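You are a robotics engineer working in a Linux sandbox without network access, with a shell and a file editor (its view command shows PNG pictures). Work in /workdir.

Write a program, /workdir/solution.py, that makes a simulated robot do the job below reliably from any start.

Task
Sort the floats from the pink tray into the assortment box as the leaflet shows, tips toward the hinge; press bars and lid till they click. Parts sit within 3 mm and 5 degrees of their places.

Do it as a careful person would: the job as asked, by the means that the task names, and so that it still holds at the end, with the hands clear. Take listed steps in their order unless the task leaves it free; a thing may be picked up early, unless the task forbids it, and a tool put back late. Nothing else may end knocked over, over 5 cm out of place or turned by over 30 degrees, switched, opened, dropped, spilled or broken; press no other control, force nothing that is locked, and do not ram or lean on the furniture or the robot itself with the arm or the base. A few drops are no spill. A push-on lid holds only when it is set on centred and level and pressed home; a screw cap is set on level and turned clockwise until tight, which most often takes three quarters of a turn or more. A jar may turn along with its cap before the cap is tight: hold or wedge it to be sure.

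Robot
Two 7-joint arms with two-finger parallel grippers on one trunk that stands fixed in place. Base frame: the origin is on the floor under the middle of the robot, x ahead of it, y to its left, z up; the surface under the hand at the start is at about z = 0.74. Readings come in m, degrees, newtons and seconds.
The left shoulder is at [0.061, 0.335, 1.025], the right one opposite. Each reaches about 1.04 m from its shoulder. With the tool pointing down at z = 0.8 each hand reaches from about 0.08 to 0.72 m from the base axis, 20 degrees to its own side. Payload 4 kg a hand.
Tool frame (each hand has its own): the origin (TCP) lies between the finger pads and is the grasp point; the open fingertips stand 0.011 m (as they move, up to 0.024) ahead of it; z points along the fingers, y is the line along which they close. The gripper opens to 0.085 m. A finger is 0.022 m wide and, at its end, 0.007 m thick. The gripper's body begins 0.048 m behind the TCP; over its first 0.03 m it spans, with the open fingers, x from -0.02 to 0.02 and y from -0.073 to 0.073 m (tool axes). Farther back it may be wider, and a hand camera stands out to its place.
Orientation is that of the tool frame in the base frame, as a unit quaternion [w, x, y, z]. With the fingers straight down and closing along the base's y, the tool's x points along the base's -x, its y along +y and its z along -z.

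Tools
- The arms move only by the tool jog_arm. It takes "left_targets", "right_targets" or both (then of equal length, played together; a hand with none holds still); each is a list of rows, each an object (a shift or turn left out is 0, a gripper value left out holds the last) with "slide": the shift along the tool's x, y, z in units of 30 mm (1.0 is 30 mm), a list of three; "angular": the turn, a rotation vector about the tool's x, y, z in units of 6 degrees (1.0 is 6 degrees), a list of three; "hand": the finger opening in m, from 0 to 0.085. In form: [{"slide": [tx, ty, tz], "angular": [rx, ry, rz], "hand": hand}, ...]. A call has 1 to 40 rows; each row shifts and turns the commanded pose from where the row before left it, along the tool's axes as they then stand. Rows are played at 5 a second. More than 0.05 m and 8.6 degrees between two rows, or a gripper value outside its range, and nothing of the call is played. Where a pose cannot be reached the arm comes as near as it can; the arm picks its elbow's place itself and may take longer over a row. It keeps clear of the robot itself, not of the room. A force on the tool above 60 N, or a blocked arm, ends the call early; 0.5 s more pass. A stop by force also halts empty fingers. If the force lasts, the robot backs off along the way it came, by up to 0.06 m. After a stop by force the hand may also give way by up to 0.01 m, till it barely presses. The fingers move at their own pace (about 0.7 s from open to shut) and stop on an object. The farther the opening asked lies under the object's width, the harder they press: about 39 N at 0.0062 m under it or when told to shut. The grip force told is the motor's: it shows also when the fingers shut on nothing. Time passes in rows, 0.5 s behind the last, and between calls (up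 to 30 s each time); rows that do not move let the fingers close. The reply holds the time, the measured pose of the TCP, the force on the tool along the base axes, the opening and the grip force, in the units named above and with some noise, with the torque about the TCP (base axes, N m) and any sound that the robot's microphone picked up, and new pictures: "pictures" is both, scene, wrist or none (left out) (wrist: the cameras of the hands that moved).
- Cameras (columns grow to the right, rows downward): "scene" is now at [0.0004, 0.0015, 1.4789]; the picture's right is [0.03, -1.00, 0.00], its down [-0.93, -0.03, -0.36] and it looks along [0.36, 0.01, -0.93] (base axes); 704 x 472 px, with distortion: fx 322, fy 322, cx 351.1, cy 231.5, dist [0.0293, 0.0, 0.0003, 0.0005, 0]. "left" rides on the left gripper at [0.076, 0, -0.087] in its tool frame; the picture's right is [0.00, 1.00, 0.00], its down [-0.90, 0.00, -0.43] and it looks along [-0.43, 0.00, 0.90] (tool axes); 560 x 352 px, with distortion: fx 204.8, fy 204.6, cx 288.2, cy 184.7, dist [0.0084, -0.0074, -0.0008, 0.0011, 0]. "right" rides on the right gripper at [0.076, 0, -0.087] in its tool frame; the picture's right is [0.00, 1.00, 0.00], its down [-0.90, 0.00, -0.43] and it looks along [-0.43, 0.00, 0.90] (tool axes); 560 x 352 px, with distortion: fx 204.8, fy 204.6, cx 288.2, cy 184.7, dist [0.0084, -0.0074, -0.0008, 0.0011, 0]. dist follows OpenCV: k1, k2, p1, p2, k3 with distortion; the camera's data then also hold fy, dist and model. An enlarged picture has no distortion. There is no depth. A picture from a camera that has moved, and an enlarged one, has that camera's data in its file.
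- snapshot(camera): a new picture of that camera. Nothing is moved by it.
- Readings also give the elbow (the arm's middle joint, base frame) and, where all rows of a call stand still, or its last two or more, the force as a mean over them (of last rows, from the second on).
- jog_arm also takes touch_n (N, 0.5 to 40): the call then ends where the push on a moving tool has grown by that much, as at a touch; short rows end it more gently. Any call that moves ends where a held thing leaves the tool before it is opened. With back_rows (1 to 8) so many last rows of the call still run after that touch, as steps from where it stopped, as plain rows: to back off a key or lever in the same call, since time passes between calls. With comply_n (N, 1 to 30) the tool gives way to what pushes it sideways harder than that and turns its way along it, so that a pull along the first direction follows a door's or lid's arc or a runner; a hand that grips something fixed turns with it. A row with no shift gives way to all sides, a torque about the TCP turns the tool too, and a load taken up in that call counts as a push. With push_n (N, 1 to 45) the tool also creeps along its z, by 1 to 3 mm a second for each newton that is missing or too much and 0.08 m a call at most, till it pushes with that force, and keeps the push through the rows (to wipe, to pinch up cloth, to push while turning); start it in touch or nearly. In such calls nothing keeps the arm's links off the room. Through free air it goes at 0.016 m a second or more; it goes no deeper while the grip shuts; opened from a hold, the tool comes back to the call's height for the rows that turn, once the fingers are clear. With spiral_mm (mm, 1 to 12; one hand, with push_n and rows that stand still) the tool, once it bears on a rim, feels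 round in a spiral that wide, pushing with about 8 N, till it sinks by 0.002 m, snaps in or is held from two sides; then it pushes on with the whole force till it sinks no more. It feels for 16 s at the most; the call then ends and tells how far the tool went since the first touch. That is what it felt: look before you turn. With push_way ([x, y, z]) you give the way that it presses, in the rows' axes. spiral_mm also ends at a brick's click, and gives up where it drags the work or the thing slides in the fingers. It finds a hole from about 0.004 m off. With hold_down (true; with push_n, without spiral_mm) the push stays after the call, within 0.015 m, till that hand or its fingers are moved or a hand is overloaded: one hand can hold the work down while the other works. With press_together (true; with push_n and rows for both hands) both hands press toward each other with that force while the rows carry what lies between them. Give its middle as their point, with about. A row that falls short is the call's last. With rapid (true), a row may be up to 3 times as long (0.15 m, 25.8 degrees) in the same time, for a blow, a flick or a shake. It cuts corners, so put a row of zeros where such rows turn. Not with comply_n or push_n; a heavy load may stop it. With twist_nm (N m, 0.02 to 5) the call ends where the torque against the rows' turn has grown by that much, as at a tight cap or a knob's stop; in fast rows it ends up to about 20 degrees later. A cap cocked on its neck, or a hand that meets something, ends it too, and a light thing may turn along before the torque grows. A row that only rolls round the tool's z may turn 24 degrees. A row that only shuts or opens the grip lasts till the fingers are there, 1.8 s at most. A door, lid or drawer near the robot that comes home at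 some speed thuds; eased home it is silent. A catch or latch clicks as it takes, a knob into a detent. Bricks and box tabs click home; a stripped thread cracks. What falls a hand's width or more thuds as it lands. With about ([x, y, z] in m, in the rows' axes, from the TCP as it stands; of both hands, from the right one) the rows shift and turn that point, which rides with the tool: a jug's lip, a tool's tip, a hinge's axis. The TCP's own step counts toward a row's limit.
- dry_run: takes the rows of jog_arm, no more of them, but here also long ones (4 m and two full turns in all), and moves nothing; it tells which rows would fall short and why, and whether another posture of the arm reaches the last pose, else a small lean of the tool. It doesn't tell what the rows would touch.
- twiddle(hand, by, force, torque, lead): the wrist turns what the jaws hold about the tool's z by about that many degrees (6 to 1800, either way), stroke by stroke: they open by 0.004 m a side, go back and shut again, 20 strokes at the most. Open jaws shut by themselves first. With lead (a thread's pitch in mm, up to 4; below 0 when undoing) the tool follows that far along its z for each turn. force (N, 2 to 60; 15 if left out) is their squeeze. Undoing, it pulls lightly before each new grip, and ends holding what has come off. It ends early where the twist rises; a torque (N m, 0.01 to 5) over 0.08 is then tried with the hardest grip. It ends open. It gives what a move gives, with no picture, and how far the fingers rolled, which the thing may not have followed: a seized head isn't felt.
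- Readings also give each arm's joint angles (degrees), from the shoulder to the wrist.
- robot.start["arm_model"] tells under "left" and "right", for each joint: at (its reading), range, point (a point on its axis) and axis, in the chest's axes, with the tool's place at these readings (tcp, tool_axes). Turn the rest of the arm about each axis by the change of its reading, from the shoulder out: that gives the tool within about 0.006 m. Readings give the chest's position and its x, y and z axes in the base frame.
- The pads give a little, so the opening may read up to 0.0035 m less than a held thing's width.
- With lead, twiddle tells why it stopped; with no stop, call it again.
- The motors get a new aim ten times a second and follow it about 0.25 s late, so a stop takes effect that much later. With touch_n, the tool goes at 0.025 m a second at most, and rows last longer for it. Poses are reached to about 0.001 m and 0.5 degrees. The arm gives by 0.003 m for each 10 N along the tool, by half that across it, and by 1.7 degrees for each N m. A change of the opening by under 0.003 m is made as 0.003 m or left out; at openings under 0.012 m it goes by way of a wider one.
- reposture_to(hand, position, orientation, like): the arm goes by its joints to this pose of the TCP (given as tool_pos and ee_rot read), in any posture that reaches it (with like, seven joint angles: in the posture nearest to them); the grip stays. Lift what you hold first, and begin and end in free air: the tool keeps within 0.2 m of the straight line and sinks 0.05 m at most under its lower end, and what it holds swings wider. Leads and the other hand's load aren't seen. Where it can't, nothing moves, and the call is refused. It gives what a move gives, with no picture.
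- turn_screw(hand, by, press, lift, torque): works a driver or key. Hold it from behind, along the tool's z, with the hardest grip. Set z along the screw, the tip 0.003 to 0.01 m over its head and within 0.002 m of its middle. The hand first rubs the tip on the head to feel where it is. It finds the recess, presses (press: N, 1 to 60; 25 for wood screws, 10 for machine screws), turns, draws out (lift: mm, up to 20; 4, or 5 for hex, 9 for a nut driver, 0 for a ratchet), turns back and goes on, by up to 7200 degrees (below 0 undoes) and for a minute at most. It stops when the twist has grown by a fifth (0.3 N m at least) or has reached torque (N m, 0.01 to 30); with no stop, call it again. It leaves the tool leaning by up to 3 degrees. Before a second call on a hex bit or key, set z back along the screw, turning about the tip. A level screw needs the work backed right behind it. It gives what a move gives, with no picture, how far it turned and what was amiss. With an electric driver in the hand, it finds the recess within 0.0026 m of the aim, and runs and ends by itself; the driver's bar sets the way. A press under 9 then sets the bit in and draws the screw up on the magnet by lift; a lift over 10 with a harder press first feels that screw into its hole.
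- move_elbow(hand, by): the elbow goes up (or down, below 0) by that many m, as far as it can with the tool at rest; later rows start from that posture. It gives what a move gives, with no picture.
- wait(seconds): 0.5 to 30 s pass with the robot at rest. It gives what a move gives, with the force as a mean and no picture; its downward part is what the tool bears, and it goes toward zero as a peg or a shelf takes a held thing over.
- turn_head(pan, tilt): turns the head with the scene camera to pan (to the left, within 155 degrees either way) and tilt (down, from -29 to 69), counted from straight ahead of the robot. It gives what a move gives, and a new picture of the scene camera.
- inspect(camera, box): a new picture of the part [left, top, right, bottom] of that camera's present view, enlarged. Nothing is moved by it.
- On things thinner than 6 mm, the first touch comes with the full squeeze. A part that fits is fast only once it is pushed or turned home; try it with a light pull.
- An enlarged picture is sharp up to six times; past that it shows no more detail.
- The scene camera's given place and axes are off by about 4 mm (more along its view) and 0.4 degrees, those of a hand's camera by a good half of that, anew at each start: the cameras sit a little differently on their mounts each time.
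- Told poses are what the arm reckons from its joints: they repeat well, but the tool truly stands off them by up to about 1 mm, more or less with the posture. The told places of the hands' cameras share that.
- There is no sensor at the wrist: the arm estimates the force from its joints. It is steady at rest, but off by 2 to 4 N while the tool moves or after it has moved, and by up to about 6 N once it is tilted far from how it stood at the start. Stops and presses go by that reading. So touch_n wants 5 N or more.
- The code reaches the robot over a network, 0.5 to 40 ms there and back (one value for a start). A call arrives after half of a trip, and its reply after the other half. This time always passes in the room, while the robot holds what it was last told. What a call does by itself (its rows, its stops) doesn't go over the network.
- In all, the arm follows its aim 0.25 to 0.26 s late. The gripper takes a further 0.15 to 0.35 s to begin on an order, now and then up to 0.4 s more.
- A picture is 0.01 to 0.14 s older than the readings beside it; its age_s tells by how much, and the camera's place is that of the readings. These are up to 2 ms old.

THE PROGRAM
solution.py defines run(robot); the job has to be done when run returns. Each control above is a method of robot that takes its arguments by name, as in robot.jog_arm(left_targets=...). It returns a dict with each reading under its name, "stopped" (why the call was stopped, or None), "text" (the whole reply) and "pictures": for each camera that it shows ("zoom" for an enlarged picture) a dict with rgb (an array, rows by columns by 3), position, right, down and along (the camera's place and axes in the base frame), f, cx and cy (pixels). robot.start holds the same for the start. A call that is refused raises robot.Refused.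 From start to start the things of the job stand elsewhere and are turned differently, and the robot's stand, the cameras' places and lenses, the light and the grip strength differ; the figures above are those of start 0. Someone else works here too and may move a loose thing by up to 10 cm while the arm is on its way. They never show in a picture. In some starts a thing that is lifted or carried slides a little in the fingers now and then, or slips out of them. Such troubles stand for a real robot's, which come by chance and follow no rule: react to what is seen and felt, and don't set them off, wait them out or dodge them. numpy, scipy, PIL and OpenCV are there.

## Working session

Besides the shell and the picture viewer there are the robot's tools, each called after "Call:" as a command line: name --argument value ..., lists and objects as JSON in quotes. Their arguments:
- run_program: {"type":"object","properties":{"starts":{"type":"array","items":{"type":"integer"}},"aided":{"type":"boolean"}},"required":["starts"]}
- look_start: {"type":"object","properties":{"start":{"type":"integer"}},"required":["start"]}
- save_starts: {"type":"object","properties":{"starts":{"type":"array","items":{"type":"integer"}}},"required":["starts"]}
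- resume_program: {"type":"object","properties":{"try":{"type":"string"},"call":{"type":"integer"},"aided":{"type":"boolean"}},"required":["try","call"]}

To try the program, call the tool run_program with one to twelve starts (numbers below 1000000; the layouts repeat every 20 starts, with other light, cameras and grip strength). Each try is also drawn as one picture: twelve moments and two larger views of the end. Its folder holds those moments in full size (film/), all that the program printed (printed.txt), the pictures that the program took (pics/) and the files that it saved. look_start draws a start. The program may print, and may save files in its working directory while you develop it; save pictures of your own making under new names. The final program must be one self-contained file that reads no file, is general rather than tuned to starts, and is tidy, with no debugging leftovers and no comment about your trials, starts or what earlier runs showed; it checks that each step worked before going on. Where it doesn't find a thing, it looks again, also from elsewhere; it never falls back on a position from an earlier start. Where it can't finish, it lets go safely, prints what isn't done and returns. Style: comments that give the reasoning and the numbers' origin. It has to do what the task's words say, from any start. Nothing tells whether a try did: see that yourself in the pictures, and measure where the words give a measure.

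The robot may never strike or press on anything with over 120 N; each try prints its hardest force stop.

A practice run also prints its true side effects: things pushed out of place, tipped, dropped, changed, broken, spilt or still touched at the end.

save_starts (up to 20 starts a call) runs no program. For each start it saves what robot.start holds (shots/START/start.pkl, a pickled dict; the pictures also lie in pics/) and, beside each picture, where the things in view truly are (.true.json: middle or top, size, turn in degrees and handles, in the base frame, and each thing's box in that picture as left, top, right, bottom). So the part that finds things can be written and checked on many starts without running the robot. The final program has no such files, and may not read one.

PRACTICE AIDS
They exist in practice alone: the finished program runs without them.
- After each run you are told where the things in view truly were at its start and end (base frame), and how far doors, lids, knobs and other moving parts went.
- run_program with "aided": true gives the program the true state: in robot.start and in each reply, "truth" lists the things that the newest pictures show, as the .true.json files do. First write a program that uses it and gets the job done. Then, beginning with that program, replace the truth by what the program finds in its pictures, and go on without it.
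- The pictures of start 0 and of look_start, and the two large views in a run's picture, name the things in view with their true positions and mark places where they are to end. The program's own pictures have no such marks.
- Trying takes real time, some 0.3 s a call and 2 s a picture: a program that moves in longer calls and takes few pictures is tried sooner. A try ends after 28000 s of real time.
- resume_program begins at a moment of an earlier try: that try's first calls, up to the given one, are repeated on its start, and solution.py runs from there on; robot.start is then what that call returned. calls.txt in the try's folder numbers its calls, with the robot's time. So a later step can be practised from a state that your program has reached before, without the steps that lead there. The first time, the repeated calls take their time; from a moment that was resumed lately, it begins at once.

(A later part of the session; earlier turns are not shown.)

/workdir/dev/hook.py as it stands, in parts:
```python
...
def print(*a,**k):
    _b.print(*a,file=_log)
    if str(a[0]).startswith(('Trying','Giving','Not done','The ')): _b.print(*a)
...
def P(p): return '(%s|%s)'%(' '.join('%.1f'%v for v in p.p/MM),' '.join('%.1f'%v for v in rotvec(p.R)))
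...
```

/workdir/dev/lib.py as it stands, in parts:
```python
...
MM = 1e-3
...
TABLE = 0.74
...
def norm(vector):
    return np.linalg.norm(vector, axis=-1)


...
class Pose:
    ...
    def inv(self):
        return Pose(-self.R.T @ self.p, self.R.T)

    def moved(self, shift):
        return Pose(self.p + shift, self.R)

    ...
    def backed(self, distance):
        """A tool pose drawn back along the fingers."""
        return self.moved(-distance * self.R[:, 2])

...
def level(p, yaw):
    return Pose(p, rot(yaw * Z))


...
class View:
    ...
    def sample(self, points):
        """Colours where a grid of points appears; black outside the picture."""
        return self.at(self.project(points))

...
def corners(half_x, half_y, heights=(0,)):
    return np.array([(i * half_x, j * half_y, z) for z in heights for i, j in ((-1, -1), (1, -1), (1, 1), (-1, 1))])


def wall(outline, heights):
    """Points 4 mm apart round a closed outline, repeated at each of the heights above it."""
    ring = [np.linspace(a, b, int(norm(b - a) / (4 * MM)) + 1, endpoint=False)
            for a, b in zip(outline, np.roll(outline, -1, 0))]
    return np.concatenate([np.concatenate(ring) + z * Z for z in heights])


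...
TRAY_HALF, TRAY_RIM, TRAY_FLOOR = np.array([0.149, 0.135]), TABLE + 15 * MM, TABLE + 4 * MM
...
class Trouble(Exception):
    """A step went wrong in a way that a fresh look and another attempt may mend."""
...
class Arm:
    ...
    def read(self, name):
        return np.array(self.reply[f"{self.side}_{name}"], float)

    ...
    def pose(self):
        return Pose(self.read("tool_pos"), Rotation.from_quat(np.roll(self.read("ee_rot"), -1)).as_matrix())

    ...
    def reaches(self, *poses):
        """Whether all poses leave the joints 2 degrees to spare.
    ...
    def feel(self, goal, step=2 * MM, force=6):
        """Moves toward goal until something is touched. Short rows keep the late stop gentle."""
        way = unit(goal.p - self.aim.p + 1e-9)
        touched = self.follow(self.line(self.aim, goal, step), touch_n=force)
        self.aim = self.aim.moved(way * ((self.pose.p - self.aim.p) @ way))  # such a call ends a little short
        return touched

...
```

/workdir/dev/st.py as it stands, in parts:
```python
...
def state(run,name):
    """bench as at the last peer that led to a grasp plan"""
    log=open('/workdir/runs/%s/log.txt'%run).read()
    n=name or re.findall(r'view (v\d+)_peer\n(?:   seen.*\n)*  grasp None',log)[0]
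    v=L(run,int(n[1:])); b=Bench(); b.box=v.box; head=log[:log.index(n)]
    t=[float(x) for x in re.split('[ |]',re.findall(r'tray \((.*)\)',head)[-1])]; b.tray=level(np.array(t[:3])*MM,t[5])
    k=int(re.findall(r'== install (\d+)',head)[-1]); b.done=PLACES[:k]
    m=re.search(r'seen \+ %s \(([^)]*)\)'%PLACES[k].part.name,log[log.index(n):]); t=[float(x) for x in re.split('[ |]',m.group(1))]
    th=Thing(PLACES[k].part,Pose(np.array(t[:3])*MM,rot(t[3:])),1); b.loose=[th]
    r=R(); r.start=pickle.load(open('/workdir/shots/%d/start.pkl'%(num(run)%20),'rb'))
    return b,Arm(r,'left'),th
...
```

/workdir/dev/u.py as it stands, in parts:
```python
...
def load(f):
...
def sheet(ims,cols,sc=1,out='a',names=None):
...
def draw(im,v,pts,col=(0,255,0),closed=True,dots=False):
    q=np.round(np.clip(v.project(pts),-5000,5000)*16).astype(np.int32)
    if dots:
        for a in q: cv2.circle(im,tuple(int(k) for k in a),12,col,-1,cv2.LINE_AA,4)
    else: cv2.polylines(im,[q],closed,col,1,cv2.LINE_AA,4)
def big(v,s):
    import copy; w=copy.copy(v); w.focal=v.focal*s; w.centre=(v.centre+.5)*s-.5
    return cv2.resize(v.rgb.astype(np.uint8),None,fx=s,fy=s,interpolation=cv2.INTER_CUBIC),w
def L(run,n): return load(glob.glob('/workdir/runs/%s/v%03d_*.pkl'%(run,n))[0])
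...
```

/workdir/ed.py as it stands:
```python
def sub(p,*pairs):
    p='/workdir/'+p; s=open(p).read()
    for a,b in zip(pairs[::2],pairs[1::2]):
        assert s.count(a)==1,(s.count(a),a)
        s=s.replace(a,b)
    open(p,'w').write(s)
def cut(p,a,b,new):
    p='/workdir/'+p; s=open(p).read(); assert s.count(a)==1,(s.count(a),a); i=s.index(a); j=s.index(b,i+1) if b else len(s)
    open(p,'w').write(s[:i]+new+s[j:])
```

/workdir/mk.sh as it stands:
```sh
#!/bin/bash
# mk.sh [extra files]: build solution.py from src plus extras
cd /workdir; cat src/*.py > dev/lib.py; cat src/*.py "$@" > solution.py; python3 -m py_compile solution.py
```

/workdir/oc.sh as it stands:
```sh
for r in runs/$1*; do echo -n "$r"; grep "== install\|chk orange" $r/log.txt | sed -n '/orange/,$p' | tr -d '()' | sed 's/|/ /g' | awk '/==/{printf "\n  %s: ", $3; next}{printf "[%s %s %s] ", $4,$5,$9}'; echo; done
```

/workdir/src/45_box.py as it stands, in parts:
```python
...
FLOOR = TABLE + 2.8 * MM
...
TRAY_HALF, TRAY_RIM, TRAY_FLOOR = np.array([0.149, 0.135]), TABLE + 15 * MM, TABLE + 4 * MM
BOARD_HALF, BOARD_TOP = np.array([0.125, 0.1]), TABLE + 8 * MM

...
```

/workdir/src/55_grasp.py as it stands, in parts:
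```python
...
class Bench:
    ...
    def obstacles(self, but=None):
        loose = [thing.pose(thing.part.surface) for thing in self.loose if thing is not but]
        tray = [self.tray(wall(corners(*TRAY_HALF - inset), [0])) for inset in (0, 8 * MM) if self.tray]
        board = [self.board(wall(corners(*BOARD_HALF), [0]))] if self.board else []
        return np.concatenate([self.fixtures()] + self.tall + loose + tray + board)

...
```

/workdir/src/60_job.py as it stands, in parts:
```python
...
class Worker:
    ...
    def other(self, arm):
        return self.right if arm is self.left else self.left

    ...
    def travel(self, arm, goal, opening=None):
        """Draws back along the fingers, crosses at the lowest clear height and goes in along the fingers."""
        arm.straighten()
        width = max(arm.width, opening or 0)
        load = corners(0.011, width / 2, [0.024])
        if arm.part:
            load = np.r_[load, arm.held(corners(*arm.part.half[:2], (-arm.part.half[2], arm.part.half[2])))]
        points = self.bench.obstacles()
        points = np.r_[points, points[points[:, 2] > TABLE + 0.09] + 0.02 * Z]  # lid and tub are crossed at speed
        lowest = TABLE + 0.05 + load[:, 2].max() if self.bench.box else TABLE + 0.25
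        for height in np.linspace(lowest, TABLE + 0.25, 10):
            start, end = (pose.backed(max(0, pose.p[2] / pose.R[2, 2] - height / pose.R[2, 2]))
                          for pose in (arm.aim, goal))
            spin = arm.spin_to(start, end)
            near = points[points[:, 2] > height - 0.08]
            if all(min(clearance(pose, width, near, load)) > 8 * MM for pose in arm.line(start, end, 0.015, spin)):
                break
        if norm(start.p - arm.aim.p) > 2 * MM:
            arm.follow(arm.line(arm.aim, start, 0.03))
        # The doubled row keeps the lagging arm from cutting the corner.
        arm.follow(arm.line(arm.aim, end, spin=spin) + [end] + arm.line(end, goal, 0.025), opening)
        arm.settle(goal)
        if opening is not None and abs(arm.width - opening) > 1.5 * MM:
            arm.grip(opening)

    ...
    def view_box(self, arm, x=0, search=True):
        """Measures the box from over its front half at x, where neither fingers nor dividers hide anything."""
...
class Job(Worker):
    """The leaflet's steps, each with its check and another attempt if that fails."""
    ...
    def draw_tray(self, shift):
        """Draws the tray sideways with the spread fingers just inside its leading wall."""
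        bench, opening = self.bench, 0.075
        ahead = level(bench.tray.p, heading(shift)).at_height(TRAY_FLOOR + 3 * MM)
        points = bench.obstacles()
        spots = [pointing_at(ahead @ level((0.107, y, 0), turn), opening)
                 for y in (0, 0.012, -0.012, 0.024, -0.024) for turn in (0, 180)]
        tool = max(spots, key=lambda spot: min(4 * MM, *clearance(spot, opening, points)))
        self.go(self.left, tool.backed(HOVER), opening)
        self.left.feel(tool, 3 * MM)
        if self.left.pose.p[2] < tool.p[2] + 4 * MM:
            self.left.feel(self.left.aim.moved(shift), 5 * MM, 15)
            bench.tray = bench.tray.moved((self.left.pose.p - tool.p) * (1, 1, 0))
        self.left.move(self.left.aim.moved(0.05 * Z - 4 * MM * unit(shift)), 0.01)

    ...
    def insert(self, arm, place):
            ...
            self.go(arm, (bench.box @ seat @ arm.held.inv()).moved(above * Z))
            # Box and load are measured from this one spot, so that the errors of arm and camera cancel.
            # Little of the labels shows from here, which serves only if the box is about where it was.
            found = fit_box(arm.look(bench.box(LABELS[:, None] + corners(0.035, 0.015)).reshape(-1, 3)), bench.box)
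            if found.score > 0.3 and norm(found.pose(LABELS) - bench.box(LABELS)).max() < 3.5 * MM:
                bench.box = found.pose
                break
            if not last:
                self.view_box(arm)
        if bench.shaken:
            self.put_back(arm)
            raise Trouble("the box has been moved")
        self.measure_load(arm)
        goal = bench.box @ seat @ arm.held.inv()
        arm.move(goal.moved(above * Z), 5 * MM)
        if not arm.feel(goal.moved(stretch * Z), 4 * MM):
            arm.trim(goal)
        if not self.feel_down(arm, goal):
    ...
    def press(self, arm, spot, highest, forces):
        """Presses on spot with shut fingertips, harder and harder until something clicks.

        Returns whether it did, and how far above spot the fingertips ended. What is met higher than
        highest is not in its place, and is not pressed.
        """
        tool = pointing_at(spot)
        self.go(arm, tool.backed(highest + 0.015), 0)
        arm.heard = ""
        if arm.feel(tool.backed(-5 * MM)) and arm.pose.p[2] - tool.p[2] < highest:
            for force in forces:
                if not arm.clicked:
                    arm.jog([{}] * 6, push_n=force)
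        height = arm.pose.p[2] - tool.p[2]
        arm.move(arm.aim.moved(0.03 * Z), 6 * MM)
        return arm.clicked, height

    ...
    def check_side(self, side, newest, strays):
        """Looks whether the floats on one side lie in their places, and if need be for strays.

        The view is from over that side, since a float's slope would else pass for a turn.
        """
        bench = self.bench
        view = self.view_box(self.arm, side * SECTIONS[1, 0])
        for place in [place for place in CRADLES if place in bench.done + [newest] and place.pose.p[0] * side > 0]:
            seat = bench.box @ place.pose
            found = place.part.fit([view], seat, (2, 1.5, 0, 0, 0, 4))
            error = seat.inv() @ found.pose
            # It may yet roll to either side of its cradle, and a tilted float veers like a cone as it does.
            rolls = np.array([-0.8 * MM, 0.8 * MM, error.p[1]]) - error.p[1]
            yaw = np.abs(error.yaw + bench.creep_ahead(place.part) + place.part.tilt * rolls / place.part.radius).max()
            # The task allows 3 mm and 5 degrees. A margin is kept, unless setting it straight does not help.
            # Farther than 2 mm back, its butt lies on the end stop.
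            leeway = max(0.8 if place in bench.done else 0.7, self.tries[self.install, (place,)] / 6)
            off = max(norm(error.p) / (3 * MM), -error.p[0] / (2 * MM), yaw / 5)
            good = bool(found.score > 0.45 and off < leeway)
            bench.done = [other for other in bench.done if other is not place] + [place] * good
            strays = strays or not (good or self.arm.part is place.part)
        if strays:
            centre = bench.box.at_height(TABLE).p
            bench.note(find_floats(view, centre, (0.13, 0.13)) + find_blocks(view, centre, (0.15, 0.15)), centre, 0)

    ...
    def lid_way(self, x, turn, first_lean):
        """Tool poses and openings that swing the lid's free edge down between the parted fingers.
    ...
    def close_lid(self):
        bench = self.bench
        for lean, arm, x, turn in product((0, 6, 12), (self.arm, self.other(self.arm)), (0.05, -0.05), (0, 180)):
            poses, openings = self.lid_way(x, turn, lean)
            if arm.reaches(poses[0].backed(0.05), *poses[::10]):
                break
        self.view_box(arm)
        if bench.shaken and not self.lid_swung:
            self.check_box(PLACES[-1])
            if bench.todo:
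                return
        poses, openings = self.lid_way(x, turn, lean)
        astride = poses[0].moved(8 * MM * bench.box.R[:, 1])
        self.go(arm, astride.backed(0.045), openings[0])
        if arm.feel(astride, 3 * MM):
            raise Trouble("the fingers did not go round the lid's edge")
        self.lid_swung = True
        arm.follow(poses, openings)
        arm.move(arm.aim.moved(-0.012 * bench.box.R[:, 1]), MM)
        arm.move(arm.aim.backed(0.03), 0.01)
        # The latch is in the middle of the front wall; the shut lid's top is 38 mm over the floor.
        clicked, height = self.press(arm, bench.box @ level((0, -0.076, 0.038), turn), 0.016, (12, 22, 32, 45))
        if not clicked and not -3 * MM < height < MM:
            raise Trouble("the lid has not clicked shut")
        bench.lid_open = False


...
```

```bash
cd /workdir && grep "  tray\|draw_tray" runs/033_start101/log.txt | head -5; cd dev; cat > t1.py <<'E'
from u import *
log=open('/workdir/runs/033_start101/log.txt').read(); head=log[:log.index('v079')]
t=[float(x) for x in re.split('[ |]',re.findall(r'tray \((.*)\)',head)[-1])]; tray=level(np.array(t[:3])*MM,t[5])
ims=[]
for n in (79,80):
    v=L('033_start101',n); im,w=big(v,1.2)
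    for i in (0,8*MM): draw(im,w,tray(wall(corners(*TRAY_HALF-i),[0])),dots=True)
    ims.append(im)
sheet(ims,2)
E
python3 t1.py
```

```text
  tray (541.0 193.0 755.0|0.0 0.0 0.0)
  tray (541.0 315.0 755.0|0.0 0.0 0.0)
  tray None
  tray (537.0 314.0 755.0|0.0 0.0 0.0)
 - draw_tray [ 0. 40.  0.] #76 real 149
```

View /workdir/pics/a.png

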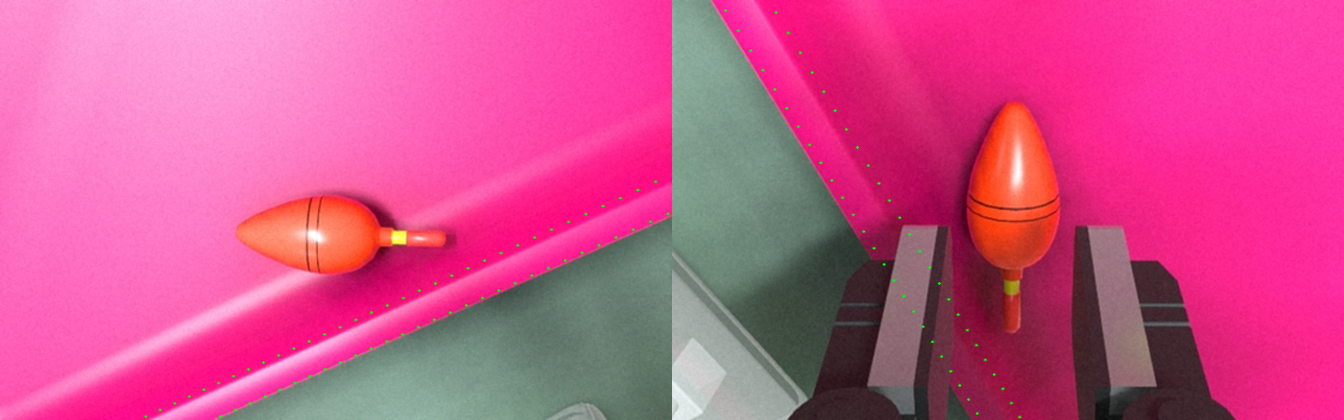

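```bash
cd /workdir/dev; cat >> t1.py <<'E'
print(P(tray), (tray.inv()(np.array([.525,.2385,.7525]))[1]+TRAY_HALF[1])/MM)
v=L('033_start101',79)
for z in (4,15):
    g=tray(np.array([[(x*MM,-TRAY_HALF[1]+i*MM,(z-15)*MM) for i in range(-4,32,2)] for x in range(-75,-45)]))
    print(z,v.sample(g).mean(0)[:,1].round())
print(np.arange(-4,32,2))
E
python3 t1.py; grep -n "  tray\|draw_tray" ../runs/033_start101/log.txt | sed -n 5,8p; grep "seen + orange" ../runs/033_start101/log.txt | head -6 | cut -c1-100
```

```text
(537.1 346.6 755.0|0.0 0.0 0.0) 26.899999999999977
4 [ 31.  63. 134. 118.  16.  15.  18.  27.  30.  39.  67. 133. 167. 116. 100. 102. 104. 105.]
15 [ 30.  45.  40.  37.  88. 142.  16.  15.  18.  26.  30.  39.  70. 139. 161. 105.  99. 101.]
[-4 -2  0  2  4  6  8 10 12 14 16 18 20 22 24 26 28 30]
141: - draw_tray [ 0. 40.  0.] #76 real 149
148:  tray (537.1 346.6 755.0|0.0 0.0 0.0)
805:  tray (538.1 347.6 755.0|0.0 0.0 0.0)
892:  tray (537.1 346.6 755.0|0.0 0.0 0.0)
   seen + orange float (535.0 342.5 751.8|-0.5 -7.0 -3.8) 0.74 err [-0.  -0.5 -1.2] -1
   seen + orange float (534.9 286.5 751.9|0.6 -7.0 14.0) 0.73 err [-0.1 -0.5 -1.1] 0
   seen + orange float (534.9 232.5 751.8|-1.4 -6.9 -12.9) 0.72 err [-0.1 -0.5 -1.2] 0
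   seen + orange float (530.1 346.8 751.7|-1.1 -6.9 -17.2) 0.71 err [ 0.1 -0.2 -1.3] -0
   seen + orange float (535.9 321.1 751.8|0.6 -7.0 14.2) 0.70 err [-0.1 -0.9 -1.2] -1
   seen + orange float (524.5 238.3 751.7|-2.0 -6.8 -26.4) 0.65 err [-0.5 -0.7 -1.3] -0
```

```bash
cd /workdir; bash oc.sh 033_start10[09] | cut -c1-200; grep "== \|chk lime" runs/033_start109/log.txt | sed -n '/install 10/,$p' | cut -c1-100 | awk '/==/{print $3; next}{print "   ",$4,$5,$8,$9,$11,$12,$15}' | paste -s | sed 's/\t */ /g' | cut -c1-1500;  awk '/== install 14/{p=1} /== install 15/{p=0} p' runs/033_start100/log.txt | sed -n '/- insert/,$p' | grep -v "seen\|view\|chk" | cut -c1-150
```

```text
runs/033_start100
  11: [-0.1 0.4 0.9] 
  12: [-0.2 0.4 0.7] [0.1 0.6 -2.0] 
  13: [0.2 0.4 1.8] [0.1 0.5 -2.4] [-0.6 1.0 0.0] 
  11: [0.1 0.5 1.7] [0.1 0.5 -2.2] [-0.6 1.0 0.1] [-0.7 0.0 0.0] [0.4 -1.2 -4.2] [-0.2 0.8 0.1] 
  14: 
  15: [-0.8 0.2 0.3] [0.7 -1.1 -5.2] [-0.3 1.0 0.9] 
  16: 
  17: 
  17: [-0.6 0.3 1.3] [0.7 -0.9 -5.3] [-0.4 1.6 1.8] 
  12: [-0.7 0.1 1.3] [0.7 -1.1 -5.3] [-0.4 1.4 1.8] [-0.5 0.1 1.5] [-0.0 0.3 -1.9] [-0.2 1.3 1.9] 
  17: [-0.5 0.3 1.7] [-0.2 0.3 -1.9] [-0.3 1.5 2.0] [-1.1 0.1 0.8] [-0.7 -0.0 -0.5] [-0.7 1.1 3.2] 
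runs/033_start109
  11: [0.1 -0.9 -2.9] 
  12: [-0.3 -0.6 -3.5] [-0.7 0.5 -2.5] 
  13: [0.1 -0.7 -2.9] [-0.7 0.6 -2.2] [-0.3 0.3 -4.6] 
  14: 
  15: [0.1 -0.7 -4.3] [-0.8 0.5 -3.0] [-0.6 0.7 -4.1] 
  13: [0.2 -0.8 -3.9] [-0.7 0.6 -3.2] [-0.6 0.4 -2.1] 
  16: 
  17: [-0.2 -0.6 -5.1] [-1.1 0.5 -2.7] [-1.2 0.5 -2.6] 
  11: [-0.3 -0.6 -5.1] [-1.0 0.5 -3.3] [-1.2 0.5 -2.7] [-0.9 0.4 -0.4] [-1.2 0.5 -2.1] [-1.2 0.6 -2.5] 
10 (0.2 0.5 0.2) 0.94 (-0.3 0.4 0.2) (0.1 0.1 0.3) 0.91 (-0.4 -0.2 0.2) (-1.3 1.2 3.7) 0.96 (-1.4 1.3 4.2) 10 (0.2 0.6 0.3) 0.94 (-0.3 0.4 0.2) (0.1 0.1 0.0) 0.91 (-0.4 -0.2 0.2) (-1.3 1.2 3.4) 0.96 (-1.4 1.3 4.2) 11 12 13 14 (0.0 0.4 0.2) 0.97 (0.6 0.8 -0.4) (0.1 0.1 0.3) 0.92 (0.1 0.2 -0.4) (-1.3 1.2 3.4) 0.97 (-1.1 1.7 4.6) 15 13 (0.0 0.5 0.1) 0.95 (0.5 -0.2 -0.4) (0.1 0.1 0.0) 0.92 (0.1 -0.7 -0.4) (-1.5 1.2 3.2) 0.97 (-1.2 0.8 4.6) 16 (-0.1 0.5 0.2) 0.97 (-0.4 0.9 -0.4) (-0.0 0.1 0.4) 0.96 (0.2 0.3 -0.4) (-1.6 1.1 2.7) 0.98 (-1.2 0.8 4.6) 17 11 (-0.0 0.6 0.4) 0.96 (1.0 0.0 0.3) (0.0 0.2 0.3) 0.97 (0.4 -0.5 0.3) (-1.6 1.2 2.7) 0.98 (-1.1 1.0 4.3) #562 #578
 - insert  14 keeper bar #463 real 919
   elbow [25.3, 35.9, 11.6, 105.1, -10.7, 39.6, -7.9] [0.4869, -0.1951, 0.8138] 802.2
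   jog#465 r 2  t803 [ 486.3 -195.2  858.1] y-0 w12.0 g38 F [1.  0.  0.6] j [26 31 12 -9]  
   jog#466 r 15  t807 [439.  156.7 818.8] y-90 w12.0 g38 F [ 1.   0.4 -0.1] j [  66   56   32 -123]  
  fit_box box (378.1 97.6 742.8|0.0 0.0 -89.3) 0.64 err [  1.1  -0.4 -14.2] -0
  load (0.7 0.1 24.4|179.9 -0.1 0.1) change (0.1 -0.1 -0.4|0.0 0.2 -0.1)
   jog#469 r 1  t808 [439.8 156.5 819.5] y-90 w12.0 g38 F [ 0.6  0.5 -0.5] j [  66   56   32 -123]  
   jog#470 r 2  t809 [439.7 156.8 819.8] y-90 w12.0 g38 F [ 0.7  0.6 -0.6] j [  66   56   32 -123]  
   jog#471 r 6 {'touch_n': 6} t811 [440.  156.5 797.8] y-90 w12.0 g38 F [ 0.3  0.4 -0.3] j [  66   57   32 -123]  
   jog#472 r 2  t812 [438.9 157.8 798.4] y-90 w12.0 g38 F [ 0.8  0.2 -0.8] j [  66   57   32 -123]  
   jog#473 r 2  t813 [438.9 157.7 798.3] y-90 w12.0 g38 F [ 0.9  0.3 -0.9] j [  66   57   32 -123]  
   jog#474 r 9 {'touch_n': 6} t815 [439.1 157.7 788.5] y-90 w12.0 g38 F [ 1.7 -0.2  2.3] j [  66   58   32 -123]  
   jog#475 r 1  t817 [438.9 157.4 786.6] y-90 w15.9 g0 F [ 1.7 -0.2  0.3] j [  66   58   32 -123]  
   jog#476 r 5  t818 [438.5 157.8 821.8] y-90 w15.9 g0 F [ 1.1  0.  -0.3] j [  66   56   32 -124]  
   jog#477 r 2  t819 [438.6 157.7 821.5] y-90 w15.9 g0 F [ 1.1  0.  -0.5] j [  66   56   32 -124]  
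   jog#478 r 2  t820 [438.5 157.4 823.7] y-90 w15.9 g0 F [ 1.3 -0.3 -0.1] j [  66   55   32 -124]  
   elbow [60.1, 53.7, 17.6, 64.4, -15.5, 64.1, -132.2] [0.4387, 0.1566, 0.8236] 821.4
   jog#480 r 3  t823 [438.8 156.1 809.9] y-90 w0.0 g30 F [ 0.6  0.4 -0.4] j [  60   54   17 -131]  
   jog#481 r 12 {'touch_n': 6} t825 [438.2 156.2 793.5] y-90 w0.0 g28 F [-0.1  0.3  1.2] j [  60   55   17 -131] stopped in row 11 (right hand): touch
   jog#482 r 6 {'push_n': 15} t827 [438.8 157.  793.4] y-90 w0.0 g28 F [-2.9 -2.7 14.3] j [  60   55   17 -131]  
   jog#483 r 6 {'push_n': 28} t829 [439.5 157.9 793.1] y-90 w0.0 g28 F [-5.2 -7.1 28.8] j [  60   56   17 -131]  
   jog#484 r 6 {'push_n': 38} t831 [441.1 159.6 792. ] y-90 w0.0 g28 F [-6.2 -7.9 37.3] j [  60   56   17 -131]  snap
   jog#485 r 6  t832 [438.7 156.6 795.7] y-90 w0.0 g30 F [ 0.4  1.  -0.1] j [  60   55   17 -131]  
   jog#486 r 2  t833 [437.9 155.6 823.3] y-90 w0.0 g31 F [ 0.4  0.9 -1. ] j [  60   53   17 -131]  
  press True 0.2
 - check_box 14 keeper bar #486 real 971
   jog#487 r 39  t842 [426.7 156.3 871.5] y-180 w0.0 g30 F [0.9 0.3 0. ] j [ 34  56 -44 106]  
  fit_box box (379.7 100.5 742.8|0.0 0.0 -89.5) 3.00 err [  0.7   0.5 -14.2] -0
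```

```bash
cd /workdir; awk '/== install 1 /{p++} /== install 2/{p=0} p' runs/033_start108/log.txt | sed -n '/^  load/,$p' | grep -v "seen -\|view\|chk\|elbow" | cut -c1-130 | awk 'NR<18 || /seen|grasp|fit|load|press|insert|put_back/'; for s in 100 104 105; do grep -B7 "no longer" runs/033_start$s/log.txt | grep "fit pick" | cut -c1-150; done
```

```text
  load (16.3 0.1 25.6|-180.0 -0.0 -0.2) change (-0.1 -0.1 0.0|0.0 0.3 0.0)
   jog#55 r 1  t88 [436.9 -30.4 829.1] y178 w2.7 g29 F [-1.1  0.7  0. ] j [ 30  38 -12 130]  
   jog#56 r 3 {'touch_n': 6} t89 [436.7 -30.5 817.3] y178 w2.7 g29 F [0.9 0.6 3.3] j [ 30  39 -12 130]  
   jog#57 r 2  t90 [436.8 -30.4 817.7] y178 w2.7 g29 F [1.1 0.6 3.2] j [ 30  39 -12 130]  
   jog#58 r 2  t91 [435.9 -31.3 818. ] y178 w2.7 g29 F [ 2.4 -0.8  0.2] j [ 30  39 -12 130]  
   jog#59 r 24 {'touch_n': 6} t96 [435.9 -31.4 781.3] y178 w2.7 g29 F [0.8 1.6 3.4] j [ 30  43 -11 129]  
   jog#60 r 1  t97 [435.7 -31.5 781.2] y178 w6.0 g0 F [0.1 1.4 2.6] j [ 30  43 -11 129]  
   jog#61 r 5  t99 [435.7 -31.3 816.1] y178 w6.0 g0 F [ 0.4 -0.1 -0.2] j [ 30  39 -12 129]  
   jog#62 r 3  t100 [419.2 -31.1 821.6] y178 w0.0 g26 F [ 4.2 -0.6 -0.2] j [ 30  38 -13 128]  
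   jog#63 r 17 {'touch_n': 6} t102 [419.  -30.9 807.1] y178 w0.0 g26 F [-1.1  0.2  1.2] j [ 31  39 -12 127] stopped in row 9 (righ
   jog#64 r 6  t104 [419.  -30.6 837.8] y178 w0.0 g27 F [2.5 0.4 0.5] j [ 30  36 -14 128]  
  press False 13.3
Trying again: the short divider is not down in its slots.
== install 1 short divider #64 real 108
 - check_box 1 short divider #64 real 108
   jog#65 r 5  t105 [471.5  26.9 872.6] y178 w0.0 g26 F [ 0.2 -0.5 -0.2] j [ 32  42 -14 129]  
  fit_box box (419.3 -30.4 742.8|-0.0 -0.0 -91.5) 4.00 err [  0.3  -0.4 -14.2] -0
   seen + short divider (419.5 -31.0 755.9|-0.0 -0.0 178.5) 0.83 err [-0.5  0.  -0.1] -0
  fit_box box (419.7 -30.7 742.8|-0.0 -0.0 -91.6) 4.00 err [  0.7  -0.7 -14.2] -1
   seen + short divider (417.6 -29.3 752.5|0.6 -0.1 178.5) 0.80 err [-2.4  1.7 -3.5] -1
   seen + short divider (419.7 -30.8 756.4|0.0 -0.0 178.4) 0.83 err [-0.3  0.2  0.4] -1
  grasp ('(-16.0 0.0 25.5|180.0 0.0 0.0)', 15, True, 0.0)
  fit pick short divider (419.5 -30.9 756.2|-0.4 -0.0 178.5) 0.93 d (0.3 0.1 -0.2|-0.0 0.3 0.0) err [-0.5  0.1  0.2] -1
  fit pick short divider (419.4 -31.0 756.2|-0.4 -0.0 178.4) 0.98 d (0.0 0.0 0.0|-0.0 0.0 -0.1) err [-0.6  0.   0.2] -1
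 - insert  1 short divider #77 real 133
  fit_box box (419.7 -30.8 742.8|-0.0 -0.0 -91.6) 4.00 err [  0.7   0.2 -14.2] -1
  load (16.8 0.1 24.7|179.9 0.1 -0.5) change (0.2 -0.1 -0.1|0.0 -0.2 -0.1)
  press False -0.6
  fit pick keeper bar (486.8 -245.3 753.7|-2.3 -0.1 -0.0) 0.50 d (0.0 0.0 0.0|-0.0 0.0 -0.0) err [ 131.8 -406.3   -9.3] 90
  fit pick keeper bar (486.8 -245.3 753.7|-2.3 -0.1 -0.0) 0.00 d (0.0 0.0 0.0|0.0 0.0 0.0) err [ 131.8 -406.3   -9.3] 90
  fit pick keeper bar (595.5 -360.1 749.8|3.7 -3.5 45.9) 0.51 d (-0.1 -0.1 0.2|0.0 -0.7 -0.3) err [171.5 -60.1  -4.2] -40
  fit pick keeper bar (595.4 -359.9 749.8|3.6 -3.5 46.0) 0.02 d (0.1 0.2 0.0|0.0 -0.0 0.2) err [171.4 -59.9  -4.2] -40
  fit pick keeper bar (537.1 -246.2 753.4|-1.7 0.1 -0.0) 0.50 d (-0.0 -0.0 -0.0|-0.0 -0.2 0.1) err [  9.1 176.8   7.4] 1
  fit pick keeper bar (537.1 -247.7 753.5|-1.7 0.1 -0.2) 0.00 d (0.0 -1.5 0.0|0.0 -0.0 -0.1) err [  9.1 175.3   7.5] 1
```

```bash
cd /workdir && cat > e.py <<'E'
from ed import *
cut('src/60_job.py','''        for height in np.linspace(lowest, TABLE + 0.25, 10):''','''            spin = arm.spin_to''','''        end = None
        for height in np.linspace(lowest, TABLE + 0.25, 10):
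            start, above = (pose.backed(max(0, (pose.p[2] - height) / pose.R[2, 2])) for pose in (arm.aim, goal))
            end = above if end is None or arm.reaches(above) else end
''')
sub('src/60_job.py','self.left.feel(self.left.aim.moved(shift), 5 * MM, 15)','self.left.feel(self.left.aim.moved(shift), 2 * MM, 15)  # slowly, or the floats would roll',
'''            off = max(norm(error.p) / (3 * MM), -error.p[0] / (2 * MM), yaw / 5)''','''            off = max(norm(error.p) / (3 * MM), -error.p[0] / (2 * MM), (yaw + 0.5) / 5)''',
'''            # The task allows 3 mm and 5 degrees. A margin is kept, unless setting it straight does not help.
            # Farther than 2 mm back, its butt lies on the end stop.
''','''            # The task allows 3 mm and 5 degrees, of which the picture takes half a degree; 2 mm back, its butt
            # lies on the end stop. A margin is kept, unless setting it straight does not help.
''',
'''        if arm.feel(tool.backed(-5 * MM)) and arm.pose.p[2] - tool.p[2] < highest:
''','''        # The force is only estimated and may jump in free air, so an early touch has to be felt twice.
        if any(arm.feel(tool.backed(-5 * MM)) and arm.pose.p[2] - tool.p[2] < highest for _ in range(2)):
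''')
cut('src/60_job.py','''        for lean, arm, x, turn in product((0, 6, 12)''','''        self.view_box(arm)
        if bench.shaken and not''','''        ways = []
        for lean, arm, x, turn in product((0, 6, 12), (self.arm, self.other(self.arm)), (0.05, -0.05), (0, 180)):
            poses, _ = self.lid_way(x, turn, lean)
            if arm.reaches(poses[0].backed(0.07), *poses[::10]):
                ways.append((lean, arm, x, turn))
        if not ways:
            raise Trouble("the lid's edge is out of reach")
        lean, arm, x, turn = ways[(self.tries[self.close_lid, ()] - 1) % len(ways)]
''')
sub('src/55_grasp.py','''        tray = [self.tray(wall(corners(*TRAY_HALF - inset), [0])) for inset in (0, 8 * MM) if self.tray]
''','''        tray = [self.tray(TRAY_POINTS)] if self.tray else []
''')
sub('src/45_box.py','''BOARD_HALF, BOARD_TOP =''','''# Its rim is 7 mm wide; from there the wall slopes down to the floor, 20 mm from the outside.
TRAY_POINTS = np.concatenate([wall(corners(*TRAY_HALF - inset * MM), [-depth * MM])
                              for inset, depth in ((0, 0), (8, 0), (12, 3.5), (15, 6), (18, 8.5))])
BOARD_HALF, BOARD_TOP =''')
E
python3 e.py; ./mk.sh; cd dev; cat > t2.py <<'E'
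from u import *
class R: pass
r=R(); r.start=pickle.load(open('/workdir/shots/4/start.pkl','rb')); j=Job(r)
for x,y,yaw in ((.489,.021,-94),(.507,.029,-84),(.53,.03,-90),(.56,.03,-90),(.58,.03,-90),(.6,0,-90),(.544,-.008,-17),(.6,.05,-17),(.33,.07,-84),(.25,.05,-90),(.47,.11,9)):
    j.bench.box=level((x,y,FLOOR),yaw); t0=time.time()
    print(x,y,yaw,[[sum(a.reaches(j.lid_way(xx,t,lean)[0][0].backed(b),*j.lid_way(xx,t,lean)[0][::10]) for a in j.arms for xx in (.05,-.05) for t in (0,180)) for lean in (0,6,12,20,28)] for b in (.05,.07)])
E
python3 t2.py
```

```text
0.489 0.021 -94 [[4, 6, 8, 8, 8], [4, 6, 8, 8, 8]]
0.507 0.029 -84 [[2, 6, 6, 8, 8], [2, 4, 6, 8, 8]]
0.53 0.03 -90 [[0, 2, 6, 8, 8], [0, 2, 6, 8, 8]]
0.56 0.03 -90 [[0, 0, 4, 6, 8], [0, 0, 4, 6, 8]]
0.58 0.03 -90 [[0, 0, 2, 6, 8], [0, 0, 2, 6, 8]]
0.6 0 -90 [[0, 0, 0, 4, 8], [0, 0, 0, 4, 8]]
0.544 -0.008 -17 [[4, 6, 6, 8, 8], [4, 6, 6, 8, 8]]
0.6 0.05 -17 [[4, 4, 4, 6, 6], [4, 4, 4, 6, 6]]
0.33 0.07 -84 [[8, 8, 8, 8, 8], [8, 8, 8, 8, 8]]
0.25 0.05 -90 [[6, 6, 6, 6, 6], [6, 6, 6, 6, 6]]
0.47 0.11 9 [[4, 6, 6, 8, 8], [4, 6, 6, 8, 8]]
```

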